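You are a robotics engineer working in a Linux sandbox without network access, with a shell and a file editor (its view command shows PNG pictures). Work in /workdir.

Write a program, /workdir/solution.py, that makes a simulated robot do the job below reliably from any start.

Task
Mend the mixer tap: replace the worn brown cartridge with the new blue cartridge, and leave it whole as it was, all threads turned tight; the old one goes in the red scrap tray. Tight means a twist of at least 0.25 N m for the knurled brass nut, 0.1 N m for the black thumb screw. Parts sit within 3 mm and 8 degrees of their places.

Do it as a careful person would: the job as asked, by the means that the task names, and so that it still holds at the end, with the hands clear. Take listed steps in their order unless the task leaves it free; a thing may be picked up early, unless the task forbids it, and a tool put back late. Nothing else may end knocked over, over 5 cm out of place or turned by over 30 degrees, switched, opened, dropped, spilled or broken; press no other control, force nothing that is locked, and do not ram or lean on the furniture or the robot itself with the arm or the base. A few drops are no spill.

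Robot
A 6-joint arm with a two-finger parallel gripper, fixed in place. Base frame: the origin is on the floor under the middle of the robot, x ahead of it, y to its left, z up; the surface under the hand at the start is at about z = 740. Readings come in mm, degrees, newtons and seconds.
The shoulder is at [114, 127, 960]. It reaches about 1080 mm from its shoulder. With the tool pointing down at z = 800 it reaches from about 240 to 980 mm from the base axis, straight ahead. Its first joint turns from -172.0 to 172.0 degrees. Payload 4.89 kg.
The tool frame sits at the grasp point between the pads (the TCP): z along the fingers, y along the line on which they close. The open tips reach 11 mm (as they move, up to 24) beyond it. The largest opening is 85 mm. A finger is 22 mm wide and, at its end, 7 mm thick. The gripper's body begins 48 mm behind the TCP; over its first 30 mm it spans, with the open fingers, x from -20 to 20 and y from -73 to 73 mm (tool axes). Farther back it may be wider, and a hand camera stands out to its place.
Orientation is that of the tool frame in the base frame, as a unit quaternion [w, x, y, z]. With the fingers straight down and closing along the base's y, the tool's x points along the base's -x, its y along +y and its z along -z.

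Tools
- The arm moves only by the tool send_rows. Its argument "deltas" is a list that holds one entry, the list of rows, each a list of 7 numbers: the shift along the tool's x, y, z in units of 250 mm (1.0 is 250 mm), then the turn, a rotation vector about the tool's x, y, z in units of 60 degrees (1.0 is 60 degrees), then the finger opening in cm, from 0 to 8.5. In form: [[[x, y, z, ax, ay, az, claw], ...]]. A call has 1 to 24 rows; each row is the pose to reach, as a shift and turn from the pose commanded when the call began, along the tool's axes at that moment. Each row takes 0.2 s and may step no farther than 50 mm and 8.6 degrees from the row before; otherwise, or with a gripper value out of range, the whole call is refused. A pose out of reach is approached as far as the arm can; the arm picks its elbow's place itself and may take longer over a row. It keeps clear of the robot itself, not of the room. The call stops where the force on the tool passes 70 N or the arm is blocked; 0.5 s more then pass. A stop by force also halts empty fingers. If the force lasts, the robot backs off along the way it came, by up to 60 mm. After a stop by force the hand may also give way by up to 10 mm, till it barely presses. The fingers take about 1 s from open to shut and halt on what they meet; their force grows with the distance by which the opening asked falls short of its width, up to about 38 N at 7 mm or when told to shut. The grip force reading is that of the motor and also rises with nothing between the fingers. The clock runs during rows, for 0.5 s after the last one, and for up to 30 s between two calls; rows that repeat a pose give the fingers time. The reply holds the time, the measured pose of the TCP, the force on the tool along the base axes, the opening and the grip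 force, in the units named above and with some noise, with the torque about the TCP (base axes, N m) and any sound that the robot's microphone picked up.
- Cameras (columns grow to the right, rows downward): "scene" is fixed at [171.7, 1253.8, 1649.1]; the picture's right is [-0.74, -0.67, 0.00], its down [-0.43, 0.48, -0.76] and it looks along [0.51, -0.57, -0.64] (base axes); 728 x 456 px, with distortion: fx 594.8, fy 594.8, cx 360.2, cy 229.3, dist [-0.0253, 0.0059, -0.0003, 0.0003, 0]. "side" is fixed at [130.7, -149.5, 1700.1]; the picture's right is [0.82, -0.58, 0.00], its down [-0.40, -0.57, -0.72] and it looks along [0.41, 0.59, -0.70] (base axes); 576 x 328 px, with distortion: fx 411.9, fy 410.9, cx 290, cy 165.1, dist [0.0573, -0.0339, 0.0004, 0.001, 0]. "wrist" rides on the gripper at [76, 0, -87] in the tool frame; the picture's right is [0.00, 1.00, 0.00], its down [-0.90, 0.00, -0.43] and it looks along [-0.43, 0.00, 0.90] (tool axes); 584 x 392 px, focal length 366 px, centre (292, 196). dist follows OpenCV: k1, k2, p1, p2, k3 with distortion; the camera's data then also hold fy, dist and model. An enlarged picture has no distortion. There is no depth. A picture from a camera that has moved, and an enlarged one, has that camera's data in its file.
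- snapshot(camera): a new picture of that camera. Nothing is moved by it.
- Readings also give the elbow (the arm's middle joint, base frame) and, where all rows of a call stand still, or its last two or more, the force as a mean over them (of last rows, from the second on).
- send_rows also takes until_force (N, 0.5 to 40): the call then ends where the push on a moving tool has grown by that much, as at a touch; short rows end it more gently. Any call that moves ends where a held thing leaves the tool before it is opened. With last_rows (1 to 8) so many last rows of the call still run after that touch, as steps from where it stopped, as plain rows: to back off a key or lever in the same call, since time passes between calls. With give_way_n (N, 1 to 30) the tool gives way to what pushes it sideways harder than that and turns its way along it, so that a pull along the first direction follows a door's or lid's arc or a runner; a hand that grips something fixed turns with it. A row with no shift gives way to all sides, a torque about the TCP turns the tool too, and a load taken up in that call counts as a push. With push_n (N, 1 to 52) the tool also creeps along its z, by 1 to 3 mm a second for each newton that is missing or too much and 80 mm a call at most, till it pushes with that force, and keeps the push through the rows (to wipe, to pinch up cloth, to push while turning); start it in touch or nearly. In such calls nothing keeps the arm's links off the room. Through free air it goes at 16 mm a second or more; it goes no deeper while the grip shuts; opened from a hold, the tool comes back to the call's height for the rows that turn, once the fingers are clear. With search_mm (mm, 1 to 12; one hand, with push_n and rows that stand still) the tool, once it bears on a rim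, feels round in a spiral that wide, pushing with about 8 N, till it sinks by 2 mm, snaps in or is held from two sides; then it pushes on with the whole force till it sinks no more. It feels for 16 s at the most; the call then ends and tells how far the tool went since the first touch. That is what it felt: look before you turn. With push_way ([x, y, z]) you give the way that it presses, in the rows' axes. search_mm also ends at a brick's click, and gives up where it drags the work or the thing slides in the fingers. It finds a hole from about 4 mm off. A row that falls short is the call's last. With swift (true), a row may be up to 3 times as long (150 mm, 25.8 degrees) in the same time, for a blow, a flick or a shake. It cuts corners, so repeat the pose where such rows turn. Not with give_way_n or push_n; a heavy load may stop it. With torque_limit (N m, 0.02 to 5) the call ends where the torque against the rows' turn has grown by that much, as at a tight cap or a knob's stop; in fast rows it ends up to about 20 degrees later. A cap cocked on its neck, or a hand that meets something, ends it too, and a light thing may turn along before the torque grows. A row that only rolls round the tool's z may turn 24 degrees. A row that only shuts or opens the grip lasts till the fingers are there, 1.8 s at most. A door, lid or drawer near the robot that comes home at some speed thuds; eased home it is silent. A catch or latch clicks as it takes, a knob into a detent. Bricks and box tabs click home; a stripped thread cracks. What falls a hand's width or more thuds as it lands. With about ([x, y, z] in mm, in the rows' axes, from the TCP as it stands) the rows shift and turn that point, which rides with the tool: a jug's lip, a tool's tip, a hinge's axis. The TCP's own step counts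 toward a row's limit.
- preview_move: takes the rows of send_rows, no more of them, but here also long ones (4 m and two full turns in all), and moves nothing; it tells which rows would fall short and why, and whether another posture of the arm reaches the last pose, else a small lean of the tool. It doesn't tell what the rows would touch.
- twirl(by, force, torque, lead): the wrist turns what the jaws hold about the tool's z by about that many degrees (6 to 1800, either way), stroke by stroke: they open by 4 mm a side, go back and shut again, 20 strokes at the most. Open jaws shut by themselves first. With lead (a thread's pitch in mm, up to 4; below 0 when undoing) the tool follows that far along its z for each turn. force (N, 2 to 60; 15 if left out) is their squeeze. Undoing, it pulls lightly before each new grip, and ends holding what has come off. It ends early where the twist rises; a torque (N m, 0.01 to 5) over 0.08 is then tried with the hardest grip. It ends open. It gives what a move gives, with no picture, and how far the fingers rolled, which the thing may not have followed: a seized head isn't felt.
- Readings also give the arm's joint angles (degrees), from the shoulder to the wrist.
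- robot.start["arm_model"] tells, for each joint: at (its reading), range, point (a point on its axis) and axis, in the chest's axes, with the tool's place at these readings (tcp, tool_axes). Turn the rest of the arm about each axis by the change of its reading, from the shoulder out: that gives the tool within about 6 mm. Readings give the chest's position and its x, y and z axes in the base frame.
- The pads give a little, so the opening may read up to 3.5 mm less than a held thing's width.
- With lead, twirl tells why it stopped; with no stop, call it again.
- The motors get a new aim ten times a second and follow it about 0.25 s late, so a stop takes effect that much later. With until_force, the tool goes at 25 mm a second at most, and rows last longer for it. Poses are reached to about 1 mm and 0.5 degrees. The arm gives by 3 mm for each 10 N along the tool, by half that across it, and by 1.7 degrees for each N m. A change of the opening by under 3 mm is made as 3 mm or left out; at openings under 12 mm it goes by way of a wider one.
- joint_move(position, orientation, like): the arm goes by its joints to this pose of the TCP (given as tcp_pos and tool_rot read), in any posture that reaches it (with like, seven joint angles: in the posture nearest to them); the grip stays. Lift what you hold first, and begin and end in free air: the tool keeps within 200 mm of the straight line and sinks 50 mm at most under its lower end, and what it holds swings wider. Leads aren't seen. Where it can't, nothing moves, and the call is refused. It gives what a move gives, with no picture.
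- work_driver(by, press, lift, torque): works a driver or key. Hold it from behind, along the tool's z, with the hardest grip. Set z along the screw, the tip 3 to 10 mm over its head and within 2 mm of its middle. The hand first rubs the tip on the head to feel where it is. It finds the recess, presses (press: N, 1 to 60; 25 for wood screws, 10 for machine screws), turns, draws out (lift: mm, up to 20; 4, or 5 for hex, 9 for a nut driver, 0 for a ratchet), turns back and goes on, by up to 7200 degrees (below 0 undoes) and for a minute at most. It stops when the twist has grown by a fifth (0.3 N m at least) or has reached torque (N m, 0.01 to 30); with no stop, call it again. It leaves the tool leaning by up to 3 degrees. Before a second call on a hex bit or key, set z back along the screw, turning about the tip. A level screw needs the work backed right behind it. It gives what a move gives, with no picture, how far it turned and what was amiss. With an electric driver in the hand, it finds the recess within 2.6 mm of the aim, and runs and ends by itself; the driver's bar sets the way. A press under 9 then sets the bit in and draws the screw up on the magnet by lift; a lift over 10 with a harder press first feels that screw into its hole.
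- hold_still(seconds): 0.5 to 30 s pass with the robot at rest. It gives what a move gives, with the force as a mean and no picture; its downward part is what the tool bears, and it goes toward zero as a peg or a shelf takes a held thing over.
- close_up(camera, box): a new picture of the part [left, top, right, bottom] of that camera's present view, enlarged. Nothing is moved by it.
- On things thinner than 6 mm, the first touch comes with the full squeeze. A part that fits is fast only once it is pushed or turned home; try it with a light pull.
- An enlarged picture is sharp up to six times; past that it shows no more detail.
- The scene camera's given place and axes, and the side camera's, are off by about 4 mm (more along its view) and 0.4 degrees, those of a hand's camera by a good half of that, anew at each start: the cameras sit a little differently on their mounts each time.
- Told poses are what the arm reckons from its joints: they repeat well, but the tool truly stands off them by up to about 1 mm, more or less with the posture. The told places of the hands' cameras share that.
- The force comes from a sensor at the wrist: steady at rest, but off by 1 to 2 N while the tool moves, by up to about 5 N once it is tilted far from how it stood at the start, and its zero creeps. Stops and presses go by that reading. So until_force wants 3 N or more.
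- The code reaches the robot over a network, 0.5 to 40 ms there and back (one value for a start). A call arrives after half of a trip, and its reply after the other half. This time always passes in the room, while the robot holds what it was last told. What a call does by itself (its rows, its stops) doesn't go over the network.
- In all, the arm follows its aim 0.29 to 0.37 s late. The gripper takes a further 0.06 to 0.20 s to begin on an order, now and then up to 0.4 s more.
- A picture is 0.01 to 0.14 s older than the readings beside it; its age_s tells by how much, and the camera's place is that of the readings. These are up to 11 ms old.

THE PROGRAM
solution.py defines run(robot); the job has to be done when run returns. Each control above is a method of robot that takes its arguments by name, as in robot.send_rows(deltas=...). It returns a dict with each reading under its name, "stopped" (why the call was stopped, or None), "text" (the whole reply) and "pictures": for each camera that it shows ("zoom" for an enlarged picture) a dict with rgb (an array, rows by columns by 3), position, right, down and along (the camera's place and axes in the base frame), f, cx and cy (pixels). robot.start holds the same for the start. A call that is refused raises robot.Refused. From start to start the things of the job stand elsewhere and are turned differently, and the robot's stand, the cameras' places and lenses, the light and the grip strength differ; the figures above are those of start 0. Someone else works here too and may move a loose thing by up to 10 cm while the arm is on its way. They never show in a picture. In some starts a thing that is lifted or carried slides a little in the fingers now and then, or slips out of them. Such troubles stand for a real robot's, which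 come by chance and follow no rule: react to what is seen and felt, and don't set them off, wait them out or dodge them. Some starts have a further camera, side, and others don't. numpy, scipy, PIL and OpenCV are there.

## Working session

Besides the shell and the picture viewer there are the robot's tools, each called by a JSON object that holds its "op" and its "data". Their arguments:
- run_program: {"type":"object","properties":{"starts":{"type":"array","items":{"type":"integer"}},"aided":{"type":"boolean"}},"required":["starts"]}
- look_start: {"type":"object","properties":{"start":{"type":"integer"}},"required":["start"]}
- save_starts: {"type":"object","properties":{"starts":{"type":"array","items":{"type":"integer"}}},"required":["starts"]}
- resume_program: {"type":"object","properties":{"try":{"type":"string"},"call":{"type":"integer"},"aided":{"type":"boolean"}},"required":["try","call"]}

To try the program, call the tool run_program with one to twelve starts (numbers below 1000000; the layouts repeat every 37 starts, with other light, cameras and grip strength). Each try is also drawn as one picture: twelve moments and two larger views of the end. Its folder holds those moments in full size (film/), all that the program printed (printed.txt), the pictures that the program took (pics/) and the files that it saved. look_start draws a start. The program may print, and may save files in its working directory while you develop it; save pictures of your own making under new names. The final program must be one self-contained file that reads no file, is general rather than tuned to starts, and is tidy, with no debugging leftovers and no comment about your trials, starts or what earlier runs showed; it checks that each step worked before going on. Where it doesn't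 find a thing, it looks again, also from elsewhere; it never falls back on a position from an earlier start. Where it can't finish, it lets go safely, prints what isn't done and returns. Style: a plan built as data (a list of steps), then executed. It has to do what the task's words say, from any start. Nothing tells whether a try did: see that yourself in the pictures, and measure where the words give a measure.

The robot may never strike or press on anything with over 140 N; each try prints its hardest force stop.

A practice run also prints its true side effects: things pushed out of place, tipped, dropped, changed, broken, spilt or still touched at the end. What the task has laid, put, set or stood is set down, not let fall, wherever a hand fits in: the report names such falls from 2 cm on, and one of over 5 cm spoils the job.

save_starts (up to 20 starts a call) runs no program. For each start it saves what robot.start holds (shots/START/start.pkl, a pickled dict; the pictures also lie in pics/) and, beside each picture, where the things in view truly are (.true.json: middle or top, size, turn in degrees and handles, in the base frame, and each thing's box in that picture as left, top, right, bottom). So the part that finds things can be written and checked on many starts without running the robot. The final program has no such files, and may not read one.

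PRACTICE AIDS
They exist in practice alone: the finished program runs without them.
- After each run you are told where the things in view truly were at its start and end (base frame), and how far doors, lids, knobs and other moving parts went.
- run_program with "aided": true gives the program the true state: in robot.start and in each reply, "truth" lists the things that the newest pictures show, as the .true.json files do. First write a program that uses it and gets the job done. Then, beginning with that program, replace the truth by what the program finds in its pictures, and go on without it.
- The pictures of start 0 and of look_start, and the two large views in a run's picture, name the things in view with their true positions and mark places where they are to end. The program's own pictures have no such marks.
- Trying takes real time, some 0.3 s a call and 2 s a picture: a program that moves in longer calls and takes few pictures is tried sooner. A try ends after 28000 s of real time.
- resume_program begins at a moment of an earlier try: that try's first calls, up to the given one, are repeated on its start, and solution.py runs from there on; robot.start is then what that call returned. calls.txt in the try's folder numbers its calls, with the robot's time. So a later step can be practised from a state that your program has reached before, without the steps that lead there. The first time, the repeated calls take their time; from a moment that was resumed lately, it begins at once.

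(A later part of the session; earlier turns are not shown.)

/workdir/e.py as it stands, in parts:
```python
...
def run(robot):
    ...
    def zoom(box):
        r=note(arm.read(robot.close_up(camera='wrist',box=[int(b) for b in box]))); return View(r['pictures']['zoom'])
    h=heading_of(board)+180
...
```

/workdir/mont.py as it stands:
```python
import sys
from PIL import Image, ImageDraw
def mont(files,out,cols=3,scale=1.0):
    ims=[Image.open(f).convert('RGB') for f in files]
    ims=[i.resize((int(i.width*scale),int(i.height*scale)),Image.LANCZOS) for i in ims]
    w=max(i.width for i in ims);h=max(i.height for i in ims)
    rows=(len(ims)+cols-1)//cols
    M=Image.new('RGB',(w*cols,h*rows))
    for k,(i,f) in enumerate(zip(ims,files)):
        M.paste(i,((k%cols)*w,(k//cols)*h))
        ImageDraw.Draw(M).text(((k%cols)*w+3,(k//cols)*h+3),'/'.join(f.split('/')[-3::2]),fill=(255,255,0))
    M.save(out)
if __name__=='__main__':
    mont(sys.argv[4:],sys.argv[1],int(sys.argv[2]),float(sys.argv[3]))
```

{"op": "run_program", "data": {"starts": [1,2,3,5,6,7,10,13,22,28,30,32], "aided": true}}

```text
start 1: the program crashed; ended at 4 s after 2 calls; force stops 0; side effects: none; picture: runs/014_start1/film.png
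truly, at the start (base frame, mm): mixer tap middle [752.0, 416.0, 794.0], turned -33.0 degrees; blue cartridge middle [753.0, 253.0, 778.0], turned 113.0 degrees; tap lever middle [749.0, 411.0, 879.0], turned -33.0 degrees; chrome cover middle [769.0, 442.0, 845.0], turned -33.0 degrees; black thumb screw middle [769.0, 442.0, 884.0], turned -33.0 degrees; scrap top [734.0, 169.0, 753.0], turned -80.0 degrees
truly, at the end (base frame, mm): mixer tap middle [752.0, 416.0, 794.0], turned -33.0 degrees; blue cartridge middle [753.0, 253.0, 778.0], turned 113.0 degrees; tap lever middle [749.0, 411.0, 879.0], turned -33.0 degrees; chrome cover middle [769.0, 442.0, 845.0], turned -33.0 degrees; black thumb screw middle [769.0, 442.0, 884.0], turned -33.0 degrees; scrap top [734.0, 169.0, 753.0], turned -80.0 degrees; green work board middle [736.0, 418.0, 754.0], turned -80.0 degrees; red scrap tray middle [734.0, 169.0, 760.0], turned -80.0 degrees
Traceback (most recent call last):
  File "solution.py", line 309, in run
    arm.go(p); snap(); print(back,arm.pose[:3,3],p[:3,3],arm.wrist)
               ~~~~^^
  File "solution.py", line 302, in snap
    r=note(arm.read(robot.snapshot(camera='wrist'))); return View(r['pictures']['wrist'])
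           ~~~~~~~~^^^^^^^^^^^^^^^^^^^^^^^^^^^^^^^^
  File "solution.py", line 115, in read
    w, x, y, z = reply["tool_rot"]
                 ~~~~~^^^^^^^^^^^^
KeyError: 'tool_rot'

start 2: the program crashed; ended at 3 s after 2 calls; force stops 0; side effects: none; picture: runs/014_start2/film.png
truly, at the start (base frame, mm): mixer tap middle [730.0, 403.0, 794.0], turned -106.0 degrees; blue cartridge middle [691.0, 274.0, 778.0], turned 78.0 degrees; tap lever middle [724.0, 405.0, 879.0], turned -106.0 degrees; chrome cover middle [760.0, 395.0, 845.0], turned -106.0 degrees; black thumb screw middle [760.0, 395.0, 884.0], turned -106.0 degrees; scrap top [671.0, 180.0, 753.0], turned -89.0 degrees; red scrap tray middle [671.0, 180.0, 760.0], turned -89.0 degrees
truly, at the end (base frame, mm): mixer tap middle [730.0, 403.0, 794.0], turned -106.0 degrees; blue cartridge middle [691.0, 274.0, 778.0], turned 78.0 degrees; tap lever middle [724.0, 405.0, 879.0], turned -106.0 degrees; chrome cover middle [760.0, 395.0, 845.0], turned -106.0 degrees; black thumb screw middle [760.0, 395.0, 884.0], turned -106.0 degrees; scrap top [671.0, 180.0, 753.0], turned -89.0 degrees; green work board middle [713.0, 426.0, 754.0], turned -89.0 degrees; red scrap tray middle [671.0, 180.0, 760.0], turned -89.0 degrees
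Traceback (most recent call last):
  File "solution.py", line 309, in run
    arm.go(p); snap(); print(back,arm.pose[:3,3],p[:3,3],arm.wrist)
               ~~~~^^
  File "solution.py", line 302, in snap
    r=note(arm.read(robot.snapshot(camera='wrist'))); return View(r['pictures']['wrist'])
           ~~~~~~~~^^^^^^^^^^^^^^^^^^^^^^^^^^^^^^^^
  File "solution.py", line 115, in read
    w, x, y, z = reply["tool_rot"]
                 ~~~~~^^^^^^^^^^^^
KeyError: 'tool_rot'

start 3: the program crashed; ended at 3 s after 2 calls; force stops 0; side effects: none; picture: runs/014_start3/film.png
truly, at the start (base frame, mm): mixer tap middle [802.0, 370.0, 794.0], turned -76.0 degrees; blue cartridge middle [768.0, 228.0, 778.0], turned -57.0 degrees; tap lever middle [796.0, 369.0, 879.0], turned -76.0 degrees; chrome cover middle [832.0, 378.0, 845.0], turned -76.0 degrees; black thumb screw middle [832.0, 378.0, 884.0], turned -76.0 degrees; scrap top [736.0, 144.0, 753.0], turned -92.0 degrees; red scrap tray middle [736.0, 144.0, 760.0], turned -92.0 degrees
truly, at the end (base frame, mm): mixer tap middle [802.0, 370.0, 794.0], turned -76.0 degrees; blue cartridge middle [768.0, 228.0, 778.0], turned -57.0 degrees; tap lever middle [796.0, 369.0, 879.0], turned -76.0 degrees; chrome cover middle [832.0, 378.0, 845.0], turned -76.0 degrees; black thumb screw middle [832.0, 378.0, 884.0], turned -76.0 degrees; scrap top [736.0, 144.0, 753.0], turned -92.0 degrees; green work board middle [787.0, 388.0, 754.0], turned -92.0 degrees; red scrap tray middle [736.0, 144.0, 760.0], turned -92.0 degrees
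Traceback (most recent call last):
  File "solution.py", line 309, in run
    arm.go(p); snap(); print(back,arm.pose[:3,3],p[:3,3],arm.wrist)
               ~~~~^^
  File "solution.py", line 302, in snap
    r=note(arm.read(robot.snapshot(camera='wrist'))); return View(r['pictures']['wrist'])
           ~~~~~~~~^^^^^^^^^^^^^^^^^^^^^^^^^^^^^^^^
  File "solution.py", line 115, in read
    w, x, y, z = reply["tool_rot"]
                 ~~~~~^^^^^^^^^^^^
KeyError: 'tool_rot'

start 5: the program crashed; ended at 2 s after 2 calls; force stops 0; side effects: none; picture: runs/014_start5/film.png
truly, at the start (base frame, mm): mixer tap middle [665.0, 491.0, 794.0], turned -113.0 degrees; blue cartridge middle [698.0, 309.0, 778.0], turned -176.0 degrees; tap lever middle [660.0, 494.0, 879.0], turned -113.0 degrees; chrome cover middle [693.0, 479.0, 845.0], turned -113.0 degrees; black thumb screw middle [693.0, 479.0, 884.0], turned -113.0 degrees; scrap top [671.0, 189.0, 753.0], turned -85.0 degrees
truly, at the end (base frame, mm): mixer tap middle [665.0, 491.0, 794.0], turned -113.0 degrees; blue cartridge middle [698.0, 309.0, 778.0], turned -176.0 degrees; tap lever middle [660.0, 494.0, 879.0], turned -113.0 degrees; chrome cover middle [693.0, 479.0, 845.0], turned -113.0 degrees; black thumb screw middle [693.0, 479.0, 884.0], turned -113.0 degrees; scrap top [671.0, 189.0, 753.0], turned -85.0 degrees; green work board middle [716.0, 414.0, 754.0], turned -87.0 degrees; red scrap tray middle [671.0, 189.0, 760.0], turned -85.0 degrees
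Traceback (most recent call last):
  File "solution.py", line 309, in run
    arm.go(p); snap(); print(back,arm.pose[:3,3],p[:3,3],arm.wrist)
               ~~~~^^
  File "solution.py", line 302, in snap
    r=note(arm.read(robot.snapshot(camera='wrist'))); return View(r['pictures']['wrist'])
           ~~~~~~~~^^^^^^^^^^^^^^^^^^^^^^^^^^^^^^^^
  File "solution.py", line 115, in read
    w, x, y, z = reply["tool_rot"]
                 ~~~~~^^^^^^^^^^^^
KeyError: 'tool_rot'

start 6: the program crashed; ended at 2 s after 2 calls; force stops 0; side effects: none; picture: runs/014_start6/film.png
truly, at the start (base frame, mm): mixer tap middle [673.0, 449.0, 794.0], turned -84.0 degrees; blue cartridge middle [656.0, 346.0, 778.0], turned -30.0 degrees; tap lever middle [666.0, 448.0, 879.0], turned -84.0 degrees; chrome cover middle [703.0, 452.0, 845.0], turned -84.0 degrees; black thumb screw middle [703.0, 452.0, 884.0], turned -84.0 degrees; scrap top [624.0, 197.0, 753.0], turned -86.0 degrees
truly, at the end (base frame, mm): mixer tap middle [673.0, 449.0, 794.0], turned -84.0 degrees; blue cartridge middle [656.0, 346.0, 778.0], turned -30.0 degrees; tap lever middle [666.0, 448.0, 879.0], turned -84.0 degrees; chrome cover middle [703.0, 452.0, 845.0], turned -84.0 degrees; black thumb screw middle [703.0, 452.0, 884.0], turned -84.0 degrees; scrap top [624.0, 197.0, 753.0], turned -86.0 degrees; green work board middle [651.0, 445.0, 754.0], turned -86.0 degrees; red scrap tray middle [624.0, 197.0, 760.0], turned -86.0 degrees
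Traceback (most recent call last):
  File "solution.py", line 309, in run
    arm.go(p); snap(); print(back,arm.pose[:3,3],p[:3,3],arm.wrist)
               ~~~~^^
  File "solution.py", line 302, in snap
    r=note(arm.read(robot.snapshot(camera='wrist'))); return View(r['pictures']['wrist'])
           ~~~~~~~~^^^^^^^^^^^^^^^^^^^^^^^^^^^^^^^^
  File "solution.py", line 115, in read
    w, x, y, z = reply["tool_rot"]
                 ~~~~~^^^^^^^^^^^^
KeyError: 'tool_rot'

start 7: the program crashed; ended at 3 s after 2 calls; force stops 0; side effects: none; picture: runs/014_start7/film.png
truly, at the start (base frame, mm): mixer tap middle [769.0, 401.0, 794.0], turned -110.0 degrees; blue cartridge middle [841.0, 232.0, 778.0], turned -154.0 degrees; tap lever middle [764.0, 403.0, 879.0], turned -110.0 degrees; chrome cover middle [798.0, 391.0, 845.0], turned -110.0 degrees; black thumb screw middle [798.0, 391.0, 884.0], turned -110.0 degrees; scrap top [718.0, 67.0, 753.0], turned -90.0 degrees
truly, at the end (base frame, mm): mixer tap middle [769.0, 401.0, 794.0], turned -110.0 degrees; blue cartridge middle [841.0, 232.0, 778.0], turned -154.0 degrees; tap lever middle [764.0, 403.0, 879.0], turned -110.0 degrees; chrome cover middle [798.0, 391.0, 845.0], turned -110.0 degrees; black thumb screw middle [798.0, 391.0, 884.0], turned -110.0 degrees; scrap top [718.0, 67.0, 753.0], turned -90.0 degrees; green work board middle [762.0, 313.0, 754.0], turned -90.0 degrees; red scrap tray middle [718.0, 67.0, 760.0], turned -90.0 degrees
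Traceback (most recent call last):
  File "solution.py", line 309, in run
    arm.go(p); snap(); print(back,arm.pose[:3,3],p[:3,3],arm.wrist)
               ~~~~^^
  File "solution.py", line 302, in snap
    r=note(arm.read(robot.snapshot(camera='wrist'))); return View(r['pictures']['wrist'])
           ~~~~~~~~^^^^^^^^^^^^^^^^^^^^^^^^^^^^^^^^
  File "solution.py", line 115, in read
    w, x, y, z = reply["tool_rot"]
                 ~~~~~^^^^^^^^^^^^
KeyError: 'tool_rot'

start 10: the program crashed; ended at 3 s after 2 calls; force stops 0; side effects: none; picture: runs/014_start10/film.png
truly, at the start (base frame, mm): mixer tap middle [712.0, 563.0, 794.0], turned -52.0 degrees; blue cartridge middle [765.0, 376.0, 778.0], turned 80.0 degrees; tap lever middle [707.0, 559.0, 879.0], turned -52.0 degrees; chrome cover middle [736.0, 581.0, 845.0], turned -52.0 degrees; black thumb screw middle [736.0, 581.0, 884.0], turned -52.0 degrees; scrap top [708.0, 277.0, 753.0], turned 94.0 degrees
truly, at the end (base frame, mm): mixer tap middle [712.0, 563.0, 794.0], turned -52.0 degrees; blue cartridge middle [765.0, 376.0, 778.0], turned 80.0 degrees; tap lever middle [707.0, 559.0, 879.0], turned -52.0 degrees; chrome cover middle [736.0, 581.0, 845.0], turned -52.0 degrees; black thumb screw middle [736.0, 581.0, 884.0], turned -52.0 degrees; scrap top [708.0, 277.0, 753.0], turned 94.0 degrees; green work board middle [722.0, 509.0, 754.0], turned -85.0 degrees; red scrap tray middle [708.0, 277.0, 760.0], turned 94.0 degrees
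Traceback (most recent call last):
  File "solution.py", line 309, in run
    arm.go(p); snap(); print(back,arm.pose[:3,3],p[:3,3],arm.wrist)
               ~~~~^^
  File "solution.py", line 302, in snap
    r=note(arm.read(robot.snapshot(camera='wrist'))); return View(r['pictures']['wrist'])
           ~~~~~~~~^^^^^^^^^^^^^^^^^^^^^^^^^^^^^^^^
  File "solution.py", line 115, in read
    w, x, y, z = reply["tool_rot"]
                 ~~~~~^^^^^^^^^^^^
KeyError: 'tool_rot'

start 13: the program crashed; ended at 3 s after 2 calls; force stops 0; side effects: none; picture: runs/014_start13/film.png
truly, at the start (base frame, mm): mixer tap middle [779.0, 426.0, 794.0], turned -75.0 degrees; blue cartridge middle [900.0, 293.0, 778.0], turned 134.0 degrees; tap lever middle [773.0, 424.0, 879.0], turned -75.0 degrees; chrome cover middle [808.0, 434.0, 845.0], turned -75.0 degrees; black thumb screw middle [808.0, 434.0, 884.0], turned -75.0 degrees; scrap top [795.0, 181.0, 753.0], turned 21.0 degrees
truly, at the end (base frame, mm): mixer tap middle [779.0, 426.0, 794.0], turned -75.0 degrees; blue cartridge middle [900.0, 293.0, 778.0], turned 134.0 degrees; tap lever middle [773.0, 424.0, 879.0], turned -75.0 degrees; chrome cover middle [808.0, 434.0, 845.0], turned -75.0 degrees; black thumb screw middle [808.0, 434.0, 884.0], turned -75.0 degrees; scrap top [795.0, 181.0, 753.0], turned 21.0 degrees; green work board middle [837.0, 403.0, 754.0], turned -92.0 degrees; red scrap tray middle [795.0, 181.0, 760.0], turned 21.0 degrees
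Traceback (most recent call last):
  File "solution.py", line 309, in run
    arm.go(p); snap(); print(back,arm.pose[:3,3],p[:3,3],arm.wrist)
               ~~~~^^
  File "solution.py", line 302, in snap
    r=note(arm.read(robot.snapshot(camera='wrist'))); return View(r['pictures']['wrist'])
           ~~~~~~~~^^^^^^^^^^^^^^^^^^^^^^^^^^^^^^^^
  File "solution.py", line 115, in read
    w, x, y, z = reply["tool_rot"]
                 ~~~~~^^^^^^^^^^^^
KeyError: 'tool_rot'

start 22: the program crashed; ended at 3 s after 2 calls; force stops 0; side effects: none; picture: runs/014_start22/film.png
truly, at the start (base frame, mm): mixer tap middle [765.0, 404.0, 794.0], turned -127.0 degrees; blue cartridge middle [765.0, 222.0, 778.0], turned 93.0 degrees; tap lever middle [760.0, 408.0, 879.0], turned -127.0 degrees; chrome cover middle [789.0, 386.0, 845.0], turned -127.0 degrees; black thumb screw middle [789.0, 386.0, 884.0], turned -127.0 degrees; scrap top [738.0, 106.0, 753.0], turned 58.0 degrees
truly, at the end (base frame, mm): mixer tap middle [765.0, 404.0, 794.0], turned -127.0 degrees; blue cartridge middle [765.0, 222.0, 778.0], turned 93.0 degrees; tap lever middle [760.0, 408.0, 879.0], turned -127.0 degrees; chrome cover middle [789.0, 386.0, 845.0], turned -127.0 degrees; black thumb screw middle [789.0, 386.0, 884.0], turned -127.0 degrees; scrap top [738.0, 106.0, 753.0], turned 58.0 degrees; green work board middle [771.0, 343.0, 754.0], turned -83.0 degrees; red scrap tray middle [738.0, 106.0, 760.0], turned 58.0 degrees
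Traceback (most recent call last):
  File "solution.py", line 309, in run
    arm.go(p); snap(); print(back,arm.pose[:3,3],p[:3,3],arm.wrist)
               ~~~~^^
  File "solution.py", line 302, in snap
    r=note(arm.read(robot.snapshot(camera='wrist'))); return View(r['pictures']['wrist'])
           ~~~~~~~~^^^^^^^^^^^^^^^^^^^^^^^^^^^^^^^^
  File "solution.py", line 115, in read
    w, x, y, z = reply["tool_rot"]
                 ~~~~~^^^^^^^^^^^^
KeyError: 'tool_rot'

start 28: the program crashed; ended at 4 s after 2 calls; force stops 0; side effects: none; picture: runs/014_start28/film.png
truly, at the start (base frame, mm): mixer tap middle [684.0, 288.0, 794.0], turned -85.0 degrees; blue cartridge middle [749.0, 416.0, 778.0], turned 69.0 degrees; tap lever middle [678.0, 288.0, 879.0], turned -85.0 degrees; chrome cover middle [714.0, 291.0, 845.0], turned -85.0 degrees; black thumb screw middle [714.0, 291.0, 884.0], turned -85.0 degrees; scrap top [690.0, 78.0, 753.0], turned -87.0 degrees; red scrap tray middle [690.0, 78.0, 760.0], turned -87.0 degrees
truly, at the end (base frame, mm): mixer tap middle [684.0, 288.0, 794.0], turned -85.0 degrees; blue cartridge middle [749.0, 416.0, 778.0], turned 69.0 degrees; tap lever middle [678.0, 288.0, 879.0], turned -85.0 degrees; chrome cover middle [714.0, 291.0, 845.0], turned -85.0 degrees; black thumb screw middle [714.0, 291.0, 884.0], turned -85.0 degrees; scrap top [690.0, 78.0, 753.0], turned -87.0 degrees; green work board middle [721.0, 325.0, 754.0], turned -87.0 degrees; red scrap tray middle [690.0, 78.0, 760.0], turned -87.0 degrees
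Traceback (most recent call last):
  File "solution.py", line 309, in run
    arm.go(p); snap(); print(back,arm.pose[:3,3],p[:3,3],arm.wrist)
               ~~~~^^
  File "solution.py", line 302, in snap
    r=note(arm.read(robot.snapshot(camera='wrist'))); return View(r['pictures']['wrist'])
           ~~~~~~~~^^^^^^^^^^^^^^^^^^^^^^^^^^^^^^^^
  File "solution.py", line 115, in read
    w, x, y, z = reply["tool_rot"]
                 ~~~~~^^^^^^^^^^^^
KeyError: 'tool_rot'

start 30: the program crashed; ended at 3 s after 2 calls; force stops 0; side effects: none; picture: runs/014_start30/film.png
truly, at the start (base frame, mm): mixer tap middle [714.0, 381.0, 794.0], turned -87.0 degrees; blue cartridge middle [854.0, 370.0, 778.0], turned 115.0 degrees; tap lever middle [708.0, 381.0, 879.0], turned -87.0 degrees; chrome cover middle [744.0, 383.0, 845.0], turned -87.0 degrees; black thumb screw middle [744.0, 383.0, 884.0], turned -87.0 degrees; scrap top [751.0, 84.0, 753.0], turned -87.0 degrees
truly, at the end (base frame, mm): mixer tap middle [714.0, 381.0, 794.0], turned -87.0 degrees; blue cartridge middle [854.0, 370.0, 778.0], turned 115.0 degrees; tap lever middle [708.0, 381.0, 879.0], turned -87.0 degrees; chrome cover middle [744.0, 383.0, 845.0], turned -87.0 degrees; black thumb screw middle [744.0, 383.0, 884.0], turned -87.0 degrees; scrap top [751.0, 84.0, 753.0], turned -87.0 degrees; green work board middle [784.0, 331.0, 754.0], turned -87.0 degrees; red scrap tray middle [751.0, 84.0, 760.0], turned -87.0 degrees
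Traceback (most recent call last):
  File "solution.py", line 309, in run
    arm.go(p); snap(); print(back,arm.pose[:3,3],p[:3,3],arm.wrist)
               ~~~~^^
  File "solution.py", line 302, in snap
    r=note(arm.read(robot.snapshot(camera='wrist'))); return View(r['pictures']['wrist'])
           ~~~~~~~~^^^^^^^^^^^^^^^^^^^^^^^^^^^^^^^^
  File "solution.py", line 115, in read
    w, x, y, z = reply["tool_rot"]
                 ~~~~~^^^^^^^^^^^^
KeyError: 'tool_rot'

start 32: the program crashed; ended at 4 s after 2 calls; force stops 0; side effects: none; picture: runs/014_start32/film.png
truly, at the start (base frame, mm): mixer tap middle [826.0, 392.0, 794.0], turned -85.0 degrees; blue cartridge middle [965.0, 332.0, 778.0], turned 135.0 degrees; tap lever middle [820.0, 391.0, 879.0], turned -85.0 degrees; chrome cover middle [856.0, 394.0, 845.0], turned -85.0 degrees; black thumb screw middle [856.0, 394.0, 884.0], turned -85.0 degrees; scrap top [829.0, 100.0, 753.0], turned -89.0 degrees
truly, at the end (base frame, mm): mixer tap middle [826.0, 392.0, 794.0], turned -85.0 degrees; blue cartridge middle [965.0, 332.0, 778.0], turned 135.0 degrees; tap lever middle [820.0, 391.0, 879.0], turned -85.0 degrees; chrome cover middle [856.0, 394.0, 845.0], turned -85.0 degrees; black thumb screw middle [856.0, 394.0, 884.0], turned -85.0 degrees; scrap top [829.0, 100.0, 753.0], turned -89.0 degrees; green work board middle [870.0, 346.0, 754.0], turned -89.0 degrees; red scrap tray middle [829.0, 100.0, 760.0], turned -89.0 degrees
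Traceback (most recent call last):
  File "solution.py", line 309, in run
    arm.go(p); snap(); print(back,arm.pose[:3,3],p[:3,3],arm.wrist)
               ~~~~^^
  File "solution.py", line 302, in snap
    r=note(arm.read(robot.snapshot(camera='wrist'))); return View(r['pictures']['wrist'])
           ~~~~~~~~^^^^^^^^^^^^^^^^^^^^^^^^^^^^^^^^
  File "solution.py", line 115, in read
    w, x, y, z = reply["tool_rot"]
                 ~~~~~^^^^^^^^^^^^
KeyError: 'tool_rot'
```

```bash
cd /workdir && sed -i "s/r=note(arm.read(robot.snapshot(camera='wrist')))/r=note(robot.snapshot(camera='wrist'))/; s/r=note(arm.read(robot.close_up(camera='wrist',box=\[int(b) for b in box\])))/r=note(robot.close_up(camera='wrist',box=[int(b) for b in box]))/" e.py && grep -n "note(robot" e.py && cat src/p1.py src/p2.py e.py > solution.py; rm -rf runs/014*
```

```text
8:    note(robot.start)
11:        r=note(robot.snapshot(camera='wrist')); return View(r['pictures']['wrist'])
13:        r=note(robot.close_up(camera='wrist',box=[int(b) for b in box])); return View(r['pictures']['zoom'])
```

{"op": "run_program", "data": {"starts": [1], "aided": true}}

```text
start 1: the program ran to its end; ended at 22 s after 24 calls; force stops 0; side effects: none; picture: runs/015_start1/film.png
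truly, at the start (base frame, mm): mixer tap middle [752.0, 416.0, 794.0], turned -33.0 degrees; blue cartridge middle [753.0, 253.0, 778.0], turned 113.0 degrees; tap lever middle [749.0, 411.0, 879.0], turned -33.0 degrees; chrome cover middle [769.0, 442.0, 845.0], turned -33.0 degrees; black thumb screw middle [769.0, 442.0, 884.0], turned -33.0 degrees; scrap top [734.0, 169.0, 753.0], turned -80.0 degrees
truly, at the end (base frame, mm): mixer tap middle [752.0, 416.0, 794.0], turned -33.0 degrees; blue cartridge middle [753.0, 253.0, 778.0], turned 113.0 degrees; tap lever middle [749.0, 411.0, 879.0], turned -33.0 degrees; chrome cover middle [769.0, 442.0, 845.0], turned -33.0 degrees; black thumb screw middle [769.0, 442.0, 884.0], turned -33.0 degrees; scrap top [734.0, 169.0, 753.0], turned -80.0 degrees; red scrap tray middle [734.0, 169.0, 760.0], turned -80.0 degrees; green work board middle [736.0, 418.0, 754.0], turned -80.0 degrees
110 [ 626.6  403.4 1099.6] [ 626.35  402.79 1100.  ] 15.6
[769.1 442.2 930.2] -120.1 (np.float64(61.37808276420674), np.float64(-120.16032600792693))
[769.2 442.  930.6] 0.0 (np.float64(62.56060683884641), np.float64(-0.0210555927100982))
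[769.3 441.9 930.3] 120.0 (np.float64(60.5863143142285), np.float64(120.00474230410636))
{'stopped': None, 'time_s': 18.5, 'tcp_pos': [769.1, 442.0, 930.3], 'tool_rot': [0.0, -0.195, 0.981, 0.0], 'force': [0.2, 0.5, -0.2], 'mean force': [0.07, 0.49, -0.13], 'wrist_torque': [-0.06, 0.04, -0.02], 'finger_gap': 85.1, 'grasp_force': 0.0, 'joint angles': [22.7, 52.2, 0.0, 44.9, 97.1, 90.0, 0.2], 'elbow': [366.9, 136.0, 1220.9], "joints allow a turn about the tool's z of": [170.0, -170.0], 'chest position': [0.0, 0.0, 960.1], 'chest axes': [[1.0, 0.0, 0.0], [0.0, 1.0, 0.0], [0.0, 0.0, 1.0]], 'pictures': {}}
22.3
```

{"op": "run_program", "data": {"starts": [2,5,6,10,13,22,28,32], "aided": true}}

```text
start 2: the program ran to its end; ended at 23 s after 24 calls; force stops 0; side effects: none; picture: runs/016_start2/film.png
truly, at the start (base frame, mm): mixer tap middle [730.0, 403.0, 794.0], turned -106.0 degrees; blue cartridge middle [691.0, 274.0, 778.0], turned 78.0 degrees; tap lever middle [724.0, 405.0, 879.0], turned -106.0 degrees; chrome cover middle [760.0, 395.0, 845.0], turned -106.0 degrees; black thumb screw middle [760.0, 395.0, 884.0], turned -106.0 degrees; scrap top [671.0, 180.0, 753.0], turned -89.0 degrees; red scrap tray middle [671.0, 180.0, 760.0], turned -89.0 degrees
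truly, at the end (base frame, mm): mixer tap middle [730.0, 403.0, 794.0], turned -106.0 degrees; blue cartridge middle [691.0, 274.0, 778.0], turned 78.0 degrees; tap lever middle [724.0, 405.0, 879.0], turned -106.0 degrees; chrome cover middle [760.0, 395.0, 845.0], turned -106.0 degrees; black thumb screw middle [760.0, 395.0, 884.0], turned -106.0 degrees; scrap top [671.0, 180.0, 753.0], turned -89.0 degrees; red scrap tray middle [671.0, 180.0, 760.0], turned -89.0 degrees; green work board middle [713.0, 426.0, 754.0], turned -89.0 degrees
110 [ 600.4  429.5 1099.7] [ 600.  430. 1100.] 27.3
[758.9 395.4 929.7] -120.0 (np.float64(93.79483416828532), np.float64(-119.89288680404329))
[759.  395.3 929.7] -0.2 (np.float64(94.19569416536433), np.float64(-0.21433093120406338))
[759.1 394.6 929.8] 120.2 (np.float64(93.4788304439461), np.float64(120.19008507246684))
{'stopped': None, 'time_s': 18.9, 'tcp_pos': [759.0, 394.7, 929.8], 'tool_rot': [0.0, -0.173, 0.985, 0.0], 'force': [0.3, 0.6, 0.6], 'mean force': [0.12, 0.75, 0.52], 'wrist_torque': [-0.09, -0.01, 0.0], 'finger_gap': 85.3, 'grasp_force': 0.1, 'joint angles': [19.8, 46.5, 0.0, 55.4, 101.8, 90.0, -0.1], 'elbow': [348.1, 111.1, 1252.9], "joints allow a turn about the tool's z of": [170.0, -170.0], 'chest position': [-0.1, 0.0, 959.8], 'chest axes': [[1.0, 0.0, 0.0], [0.0, 1.0, 0.0], [0.0, 0.0, 1.0]], 'pictures': {}}
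23.5

start 5: the program ran to its end; ended at 20 s after 24 calls; force stops 0; side effects: none; picture: runs/016_start5/film.png
truly, at the start (base frame, mm): mixer tap middle [665.0, 491.0, 794.0], turned -113.0 degrees; blue cartridge middle [698.0, 309.0, 778.0], turned -176.0 degrees; tap lever middle [660.0, 494.0, 879.0], turned -113.0 degrees; chrome cover middle [693.0, 479.0, 845.0], turned -113.0 degrees; black thumb screw middle [693.0, 479.0, 884.0], turned -113.0 degrees; scrap top [671.0, 189.0, 753.0], turned -85.0 degrees
truly, at the end (base frame, mm): mixer tap middle [665.0, 491.0, 794.0], turned -113.0 degrees; blue cartridge middle [698.0, 309.0, 778.0], turned -176.0 degrees; tap lever middle [660.0, 494.0, 879.0], turned -113.0 degrees; chrome cover middle [693.0, 479.0, 845.0], turned -113.0 degrees; black thumb screw middle [693.0, 479.0, 884.0], turned -113.0 degrees; scrap top [671.0, 189.0, 753.0], turned -85.0 degrees; red scrap tray middle [671.0, 189.0, 760.0], turned -85.0 degrees; green work board middle [716.0, 414.0, 754.0], turned -87.0 degrees
110 [ 600.8  404.6 1099.7] [ 600.15  404.24 1100.  ] 22.3
[693.2 479.  930. ] -119.9 (np.float64(101.76351395058919), np.float64(-119.94464847355964))
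[693.1 479.1 930.3] 0.0 (np.float64(103.2175697166914), np.float64(0.003130170071328038))
[693.1 479.1 930.1] 119.9 (np.float64(102.2307168996092), np.float64(119.95103265591773))
{'stopped': None, 'time_s': 16.0, 'tcp_pos': [693.0, 479.2, 930.3], 'tool_rot': [-0.002, -0.236, 0.972, 0.0], 'force': [0.1, 0.2, 0.1], 'mean force': [-0.04, 0.15, 0.17], 'wrist_torque': [-0.03, 0.02, 0.01], 'finger_gap': 85.1, 'grasp_force': 0.1, 'joint angles': [27.4, 45.1, 0.0, 57.8, 102.7, 90.0, 0.1], 'elbow': [324.2, 144.9, 1260.0], "joints allow a turn about the tool's z of": [170.0, -170.0], 'chest position': [0.0, 0.1, 960.1], 'chest axes': [[1.0, 0.0, 0.0], [0.0, 1.0, 0.0], [0.0, 0.0, 1.0]], 'pictures': {}}
19.8

start 6: the program ran to its end; ended at 20 s after 24 calls; force stops 0; side effects: none; picture: runs/016_start6/film.png
truly, at the start (base frame, mm): mixer tap middle [673.0, 449.0, 794.0], turned -84.0 degrees; blue cartridge middle [656.0, 346.0, 778.0], turned -30.0 degrees; tap lever middle [666.0, 448.0, 879.0], turned -84.0 degrees; chrome cover middle [703.0, 452.0, 845.0], turned -84.0 degrees; black thumb screw middle [703.0, 452.0, 884.0], turned -84.0 degrees; scrap top [624.0, 197.0, 753.0], turned -86.0 degrees
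truly, at the end (base frame, mm): mixer tap middle [673.0, 449.0, 794.0], turned -84.0 degrees; blue cartridge middle [656.0, 346.0, 778.0], turned -30.0 degrees; tap lever middle [666.0, 448.0, 879.0], turned -84.0 degrees; chrome cover middle [703.0, 452.0, 845.0], turned -84.0 degrees; black thumb screw middle [703.0, 452.0, 884.0], turned -84.0 degrees; scrap top [624.0, 197.0, 753.0], turned -86.0 degrees; red scrap tray middle [624.0, 197.0, 760.0], turned -86.0 degrees; green work board middle [651.0, 445.0, 754.0], turned -86.0 degrees
110 [ 540.9  438.3 1099.9] [ 540.15  439.24 1100.  ] 27.7
[703.  451.5 929.7] -120.0 (np.float64(110.49440042817889), np.float64(-119.9839946447346))
[703.1 451.8 929.7] 0.2 (np.float64(110.46352253880889), np.float64(0.2524222013606462))
[703.4 451.9 929.9] 119.9 (np.float64(109.73303474389706), np.float64(120.02479703730822))
{'stopped': None, 'time_s': 16.3, 'tcp_pos': [703.1, 451.9, 930.3], 'tool_rot': [-0.001, -0.219, 0.976, 0.001], 'force': [-0.4, -0.1, -0.3], 'mean force': [-0.31, -0.11, -0.23], 'wrist_torque': [0.0, -0.04, -0.03], 'finger_gap': 85.3, 'grasp_force': 0.1, 'joint angles': [25.2, 43.8, 0.0, 60.0, 103.7, 89.9, 0.0], 'elbow': [323.1, 132.1, 1267.0], "joints allow a turn about the tool's z of": [170.0, -170.0], 'chest position': [0.0, -0.0, 960.0], 'chest axes': [[1.0, 0.0, 0.0], [0.0, 1.0, 0.0], [0.0, 0.0, 1.0]], 'pictures': {}}
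20.0

start 10: the program ran to its end; ended at 22 s after 24 calls; force stops 0; side effects: none; picture: runs/016_start10/film.png
truly, at the start (base frame, mm): mixer tap middle [712.0, 563.0, 794.0], turned -52.0 degrees; blue cartridge middle [765.0, 376.0, 778.0], turned 80.0 degrees; tap lever middle [707.0, 559.0, 879.0], turned -52.0 degrees; chrome cover middle [736.0, 581.0, 845.0], turned -52.0 degrees; black thumb screw middle [736.0, 581.0, 884.0], turned -52.0 degrees; scrap top [708.0, 277.0, 753.0], turned 94.0 degrees
truly, at the end (base frame, mm): mixer tap middle [712.0, 563.0, 794.0], turned -52.0 degrees; blue cartridge middle [765.0, 376.0, 778.0], turned 80.0 degrees; tap lever middle [707.0, 559.0, 879.0], turned -52.0 degrees; chrome cover middle [736.0, 581.0, 845.0], turned -52.0 degrees; black thumb screw middle [736.0, 581.0, 884.0], turned -52.0 degrees; scrap top [708.0, 277.0, 753.0], turned 94.0 degrees; red scrap tray middle [708.0, 277.0, 760.0], turned 94.0 degrees; green work board middle [722.0, 509.0, 754.0], turned -85.0 degrees
110 [ 609.9  483.3 1100.2] [ 610.6  483.5 1100. ] 24.9
[735.3 581.  930.2] -119.8 (np.float64(7.226468970206724), np.float64(-119.8784567930433))
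[735.3 581.  930.3] 0.2 (np.float64(7.780275099446158), np.float64(0.11521386625473429))
[735.3 581.  930.3] 119.9 (np.float64(8.568505249701502), np.float64(119.86377902189182))
{'stopped': None, 'time_s': 17.8, 'tcp_pos': [735.7, 581.3, 929.7], 'tool_rot': [-0.001, -0.276, 0.961, 0.0], 'force': [0.0, 0.2, -0.1], 'mean force': [-0.05, 0.25, -0.12], 'wrist_torque': [-0.03, 0.02, 0.01], 'finger_gap': 85.3, 'grasp_force': 0.1, 'joint angles': [32.0, 67.3, 0.0, 15.6, 82.9, 89.9, 0.0], 'elbow': [389.0, 214.2, 1123.9], "joints allow a turn about the tool's z of": [170.0, -170.0], 'chest position': [0.1, 0.0, 960.0], 'chest axes': [[1.0, 0.0, 0.0], [0.0, 1.0, 0.0], [0.0, 0.0, 1.0]], 'pictures': {}}
21.7

start 13: the program ran to its end; ended at 21 s after 24 calls; force stops 0; side effects: none; picture: runs/016_start13/film.png
truly, at the start (base frame, mm): mixer tap middle [779.0, 426.0, 794.0], turned -75.0 degrees; blue cartridge middle [900.0, 293.0, 778.0], turned 134.0 degrees; tap lever middle [773.0, 424.0, 879.0], turned -75.0 degrees; chrome cover middle [808.0, 434.0, 845.0], turned -75.0 degrees; black thumb screw middle [808.0, 434.0, 884.0], turned -75.0 degrees; scrap top [795.0, 181.0, 753.0], turned 21.0 degrees
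truly, at the end (base frame, mm): mixer tap middle [779.0, 426.0, 794.0], turned -75.0 degrees; blue cartridge middle [900.0, 293.0, 778.0], turned 134.0 degrees; tap lever middle [773.0, 424.0, 879.0], turned -75.0 degrees; chrome cover middle [808.0, 434.0, 845.0], turned -75.0 degrees; black thumb screw middle [808.0, 434.0, 884.0], turned -75.0 degrees; scrap top [795.0, 181.0, 753.0], turned 21.0 degrees; red scrap tray middle [795.0, 181.0, 760.0], turned 21.0 degrees; green work board middle [837.0, 403.0, 754.0], turned -92.0 degrees
110 [ 720.3  406.2 1099.7] [ 720.15  405.76 1100.  ] 24.3
[808.  434.  930.3] -119.9 (np.float64(32.726748978201954), np.float64(-119.89781693064046))
[807.7 434.  929.9] 0.1 (np.float64(34.49474512575296), np.float64(0.08954045114404457))
[807.9 433.9 930.2] 119.9 (np.float64(33.1134269597942), np.float64(119.9666688656781))
{'stopped': None, 'time_s': 17.2, 'tcp_pos': [808.3, 434.2, 930.2], 'tool_rot': [0.001, -0.182, 0.983, 0.001], 'force': [1.0, 0.7, -0.1], 'mean force': [0.9, 0.47, 0.04], 'wrist_torque': [-0.11, 0.14, -0.01], 'finger_gap': 85.2, 'grasp_force': 0.1, 'joint angles': [21.2, 58.5, 0.0, 33.0, 91.6, 89.9, 0.2], 'elbow': [395.1, 137.0, 1182.0], "joints allow a turn about the tool's z of": [170.0, -170.0], 'chest position': [0.0, 0.1, 960.1], 'chest axes': [[1.0, 0.0, 0.0], [0.0, 1.0, 0.0], [0.0, 0.0, 1.0]], 'pictures': {}}
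21.2

start 22: the program ran to its end; ended at 20 s after 24 calls; force stops 0; side effects: none; picture: runs/016_start22/film.png
truly, at the start (base frame, mm): mixer tap middle [765.0, 404.0, 794.0], turned -127.0 degrees; blue cartridge middle [765.0, 222.0, 778.0], turned 93.0 degrees; tap lever middle [760.0, 408.0, 879.0], turned -127.0 degrees; chrome cover middle [789.0, 386.0, 845.0], turned -127.0 degrees; black thumb screw middle [789.0, 386.0, 884.0], turned -127.0 degrees; scrap top [738.0, 106.0, 753.0], turned 58.0 degrees
truly, at the end (base frame, mm): mixer tap middle [765.0, 404.0, 794.0], turned -127.0 degrees; blue cartridge middle [765.0, 222.0, 778.0], turned 93.0 degrees; tap lever middle [760.0, 408.0, 879.0], turned -127.0 degrees; chrome cover middle [789.0, 386.0, 845.0], turned -127.0 degrees; black thumb screw middle [789.0, 386.0, 884.0], turned -127.0 degrees; scrap top [738.0, 106.0, 753.0], turned 58.0 degrees; red scrap tray middle [738.0, 106.0, 760.0], turned 58.0 degrees; green work board middle [771.0, 343.0, 754.0], turned -83.0 degrees
110 [ 660.6  328.2 1099.7] [ 660.6  328.5 1100. ] 11.3
[788.5 385.9 929.8] -120.0 (np.float64(71.28633836321876), np.float64(-119.96876372108079))
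[788.5 385.8 929.9] 0.1 (np.float64(73.45264978216244), np.float64(0.09662657548830533))
[788.5 385.8 929.9] 120.2 (np.float64(72.38906915150051), np.float64(120.1911898607956))
{'stopped': None, 'time_s': 16.7, 'tcp_pos': [788.4, 385.9, 930.1], 'tool_rot': [0.002, -0.159, 0.987, 0.001], 'force': [-0.1, 0.3, -0.7], 'mean force': [-0.2, 0.28, -0.51], 'wrist_torque': [-0.04, -0.03, 0.0], 'finger_gap': 85.1, 'grasp_force': 0.0, 'joint angles': [18.5, 50.0, 0.0, 49.1, 99.2, 89.9, 0.3], 'elbow': [365.9, 109.9, 1232.9], "joints allow a turn about the tool's z of": [170.0, -170.0], 'chest position': [0.0, -0.0, 959.8], 'chest axes': [[1.0, 0.0, 0.0], [0.0, 1.0, 0.0], [0.0, 0.0, 1.0]], 'pictures': {}}
20.4

start 28: the program ran to its end; ended at 23 s after 24 calls; force stops 0; side effects: none; picture: runs/016_start28/film.png
truly, at the start (base frame, mm): mixer tap middle [684.0, 288.0, 794.0], turned -85.0 degrees; blue cartridge middle [749.0, 416.0, 778.0], turned 69.0 degrees; tap lever middle [678.0, 288.0, 879.0], turned -85.0 degrees; chrome cover middle [714.0, 291.0, 845.0], turned -85.0 degrees; black thumb screw middle [714.0, 291.0, 884.0], turned -85.0 degrees; scrap top [690.0, 78.0, 753.0], turned -87.0 degrees; red scrap tray middle [690.0, 78.0, 760.0], turned -87.0 degrees
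truly, at the end (base frame, mm): mixer tap middle [684.0, 288.0, 794.0], turned -85.0 degrees; blue cartridge middle [749.0, 416.0, 778.0], turned 69.0 degrees; tap lever middle [678.0, 288.0, 879.0], turned -85.0 degrees; chrome cover middle [714.0, 291.0, 845.0], turned -85.0 degrees; black thumb screw middle [714.0, 291.0, 884.0], turned -85.0 degrees; scrap top [690.0, 78.0, 753.0], turned -87.0 degrees; red scrap tray middle [690.0, 78.0, 760.0], turned -87.0 degrees; green work board middle [721.0, 325.0, 754.0], turned -87.0 degrees
110 [ 604.7  324.6 1099.9] [ 605.15  324.24 1100.  ] 15.5
[714.3 290.7 929.5] -120.2 (np.float64(176.37927770195847), np.float64(-120.20072712803336))
[714.1 290.9 929.7] -0.1 (np.float64(178.356548576793), np.float64(-0.08004351162118453))
[713.8 290.8 929.5] 119.9 (np.float64(178.30802276630777), np.float64(119.82431073295412))
{'stopped': None, 'time_s': 17.3, 'tcp_pos': [713.8, 290.9, 929.5], 'tool_rot': [-0.001, -0.114, 0.993, 0.0], 'force': [0.1, 0.5, 0.5], 'mean force': [0.19, 0.38, 0.25], 'wrist_torque': [-0.08, 0.01, -0.01], 'finger_gap': 85.1, 'grasp_force': 0.1, 'joint angles': [13.2, 34.0, 0.0, 77.0, 110.9, 90.0, 0.1], 'elbow': [290.1, 60.9, 1311.9], "joints allow a turn about the tool's z of": [170.0, -170.0], 'chest position': [0.0, -0.1, 960.1], 'chest axes': [[1.0, 0.0, 0.0], [0.0, 1.0, 0.0], [0.0, 0.0, 1.0]], 'pictures': {}}
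23.4

start 32: the program ran to its end; ended at 23 s after 24 calls; force stops 0; side effects: none; picture: runs/016_start32/film.png
truly, at the start (base frame, mm): mixer tap middle [826.0, 392.0, 794.0], turned -85.0 degrees; blue cartridge middle [965.0, 332.0, 778.0], turned 135.0 degrees; tap lever middle [820.0, 391.0, 879.0], turned -85.0 degrees; chrome cover middle [856.0, 394.0, 845.0], turned -85.0 degrees; black thumb screw middle [856.0, 394.0, 884.0], turned -85.0 degrees; scrap top [829.0, 100.0, 753.0], turned -89.0 degrees
truly, at the end (base frame, mm): mixer tap middle [826.0, 392.0, 794.0], turned -85.0 degrees; blue cartridge middle [965.0, 332.0, 778.0], turned 135.0 degrees; tap lever middle [820.0, 391.0, 879.0], turned -85.0 degrees; chrome cover middle [856.0, 394.0, 845.0], turned -85.0 degrees; black thumb screw middle [856.0, 394.0, 884.0], turned -85.0 degrees; scrap top [829.0, 100.0, 753.0], turned -89.0 degrees; red scrap tray middle [829.0, 100.0, 760.0], turned -89.0 degrees; green work board middle [870.0, 346.0, 754.0], turned -89.0 degrees
110 [ 759.6  350.5 1099.7] [ 760.  350. 1100.] 16.8
[855.6 394.4 929.8] -119.9 (np.float64(10.08017971754191), np.float64(-119.88969416978206))
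[855.4 394.3 929.9] -0.1 (np.float64(11.645191497439441), np.float64(-0.050716035455603485))
[855.5 394.2 930.3] 119.9 (np.float64(10.453558960045143), np.float64(119.90644663795415))
{'stopped': None, 'time_s': 18.4, 'tcp_pos': [855.3, 394.3, 930.1], 'tool_rot': [0.001, -0.151, 0.988, 0.001], 'force': [0.0, 0.2, -0.2], 'mean force': [-0.11, 0.29, -0.2], 'wrist_torque': [-0.03, 0.02, 0.02], 'finger_gap': 85.1, 'grasp_force': 0.0, 'joint angles': [17.7, 65.5, 0.0, 19.3, 84.9, 89.9, 0.3], 'elbow': [426.1, 123.8, 1136.0], "joints allow a turn about the tool's z of": [170.0, -170.0], 'chest position': [-0.0, -0.1, 959.9], 'chest axes': [[1.0, 0.0, 0.0], [0.0, 1.0, 0.0], [0.0, 0.0, 1.0]], 'pictures': {}}
22.6
```

```bash
cd /workdir; ls runs/015_start1 runs/015_start1/pics; python3 mont.py v/a.png 3 1.0 runs/016_start*/pics/002_wrist.png runs/015_start1/pics/002_wrist.png
```

```text
runs/015_start1:
calls.txt
film
film.png
pics
printed.txt
solution.py
truth.json

runs/015_start1/pics:
000_scene.json
000_scene.png
000_side.json
000_side.png
000_wrist.json
000_wrist.png
002_wrist.json
002_wrist.png
007_wrist.json
007_wrist.png
008_zoom.json
008_zoom.png
012_wrist.json
012_wrist.png
013_zoom.json
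013_zoom.png
016_wrist.json
016_wrist.png
017_zoom.json
017_zoom.png
023_wrist.json
023_wrist.png
024_zoom.json
024_zoom.png
026_wrist.json
026_wrist.png
```

View /workdir/v/a.png

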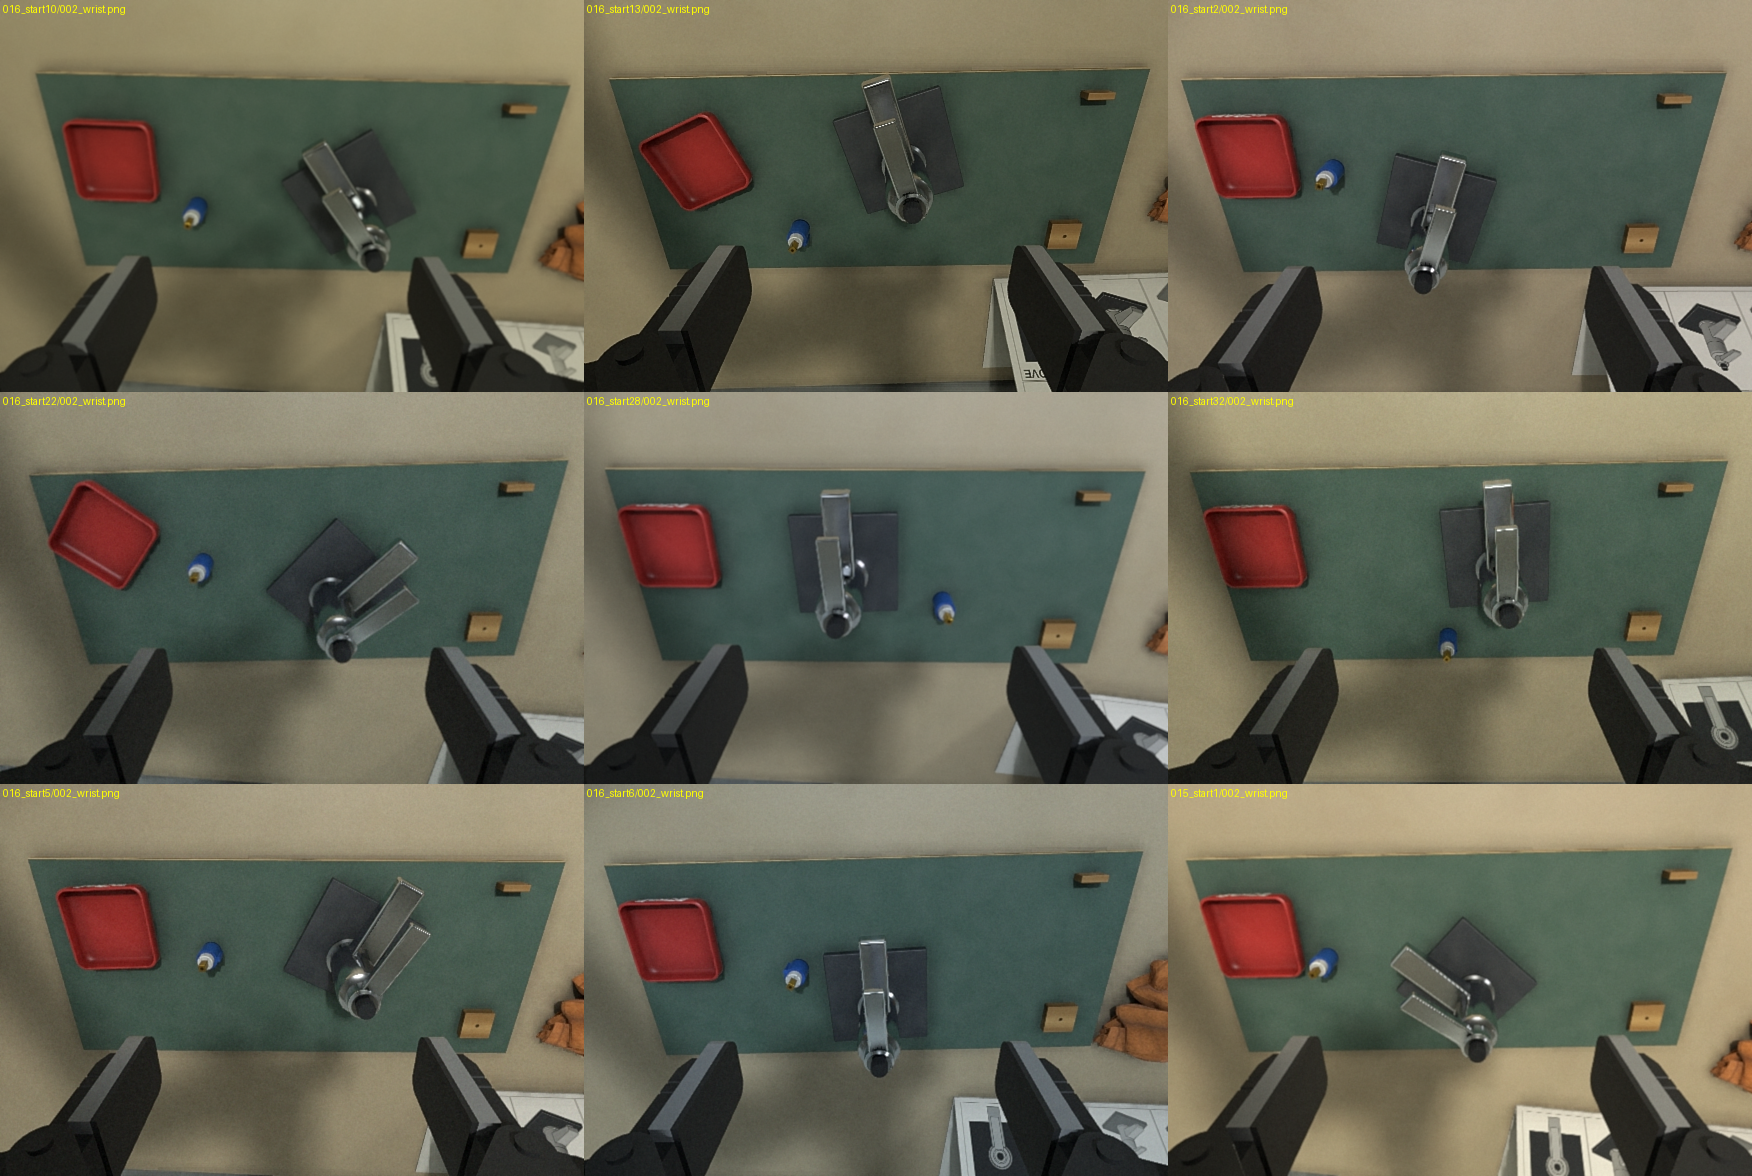

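```bash
cd /workdir; python3 mont.py v/b.png 4 0.8 runs/016_start{2,6,13,28}/pics/{007_wrist,008_zoom,013_zoom,024_zoom}.png; ls runs/016_start2/pics
```

```text
000_scene.json
000_scene.png
000_side.json
000_side.png
000_wrist.json
000_wrist.png
002_wrist.json
002_wrist.png
007_wrist.json
007_wrist.png
008_zoom.json
008_zoom.png
012_wrist.json
012_wrist.png
013_zoom.json
013_zoom.png
016_wrist.json
016_wrist.png
017_zoom.json
017_zoom.png
023_wrist.json
023_wrist.png
024_zoom.json
024_zoom.png
026_wrist.json
026_wrist.pngTraceback (most recent call last):
  File "/workdir/mont.py", line 14, in <module>
    mont(sys.argv[4:],sys.argv[1],int(sys.argv[2]),float(sys.argv[3]))
    ~~~~^^^^^^^^^^^^^^^^^^^^^^^^^^^^^^^^^^^^^^^^^^^^^^^^^^^^^^^^^^^^^^
  File "/workdir/mont.py", line 4, in mont
    ims=[Image.open(f).convert('RGB') for f in files]
         ~~~~~~~~~~^^^
    fp = builtins.open(filename, "rb")
FileNotFoundError: [Errno 2] No such file or directory: 'runs/016_start6/pics/013_zoom.png'
```

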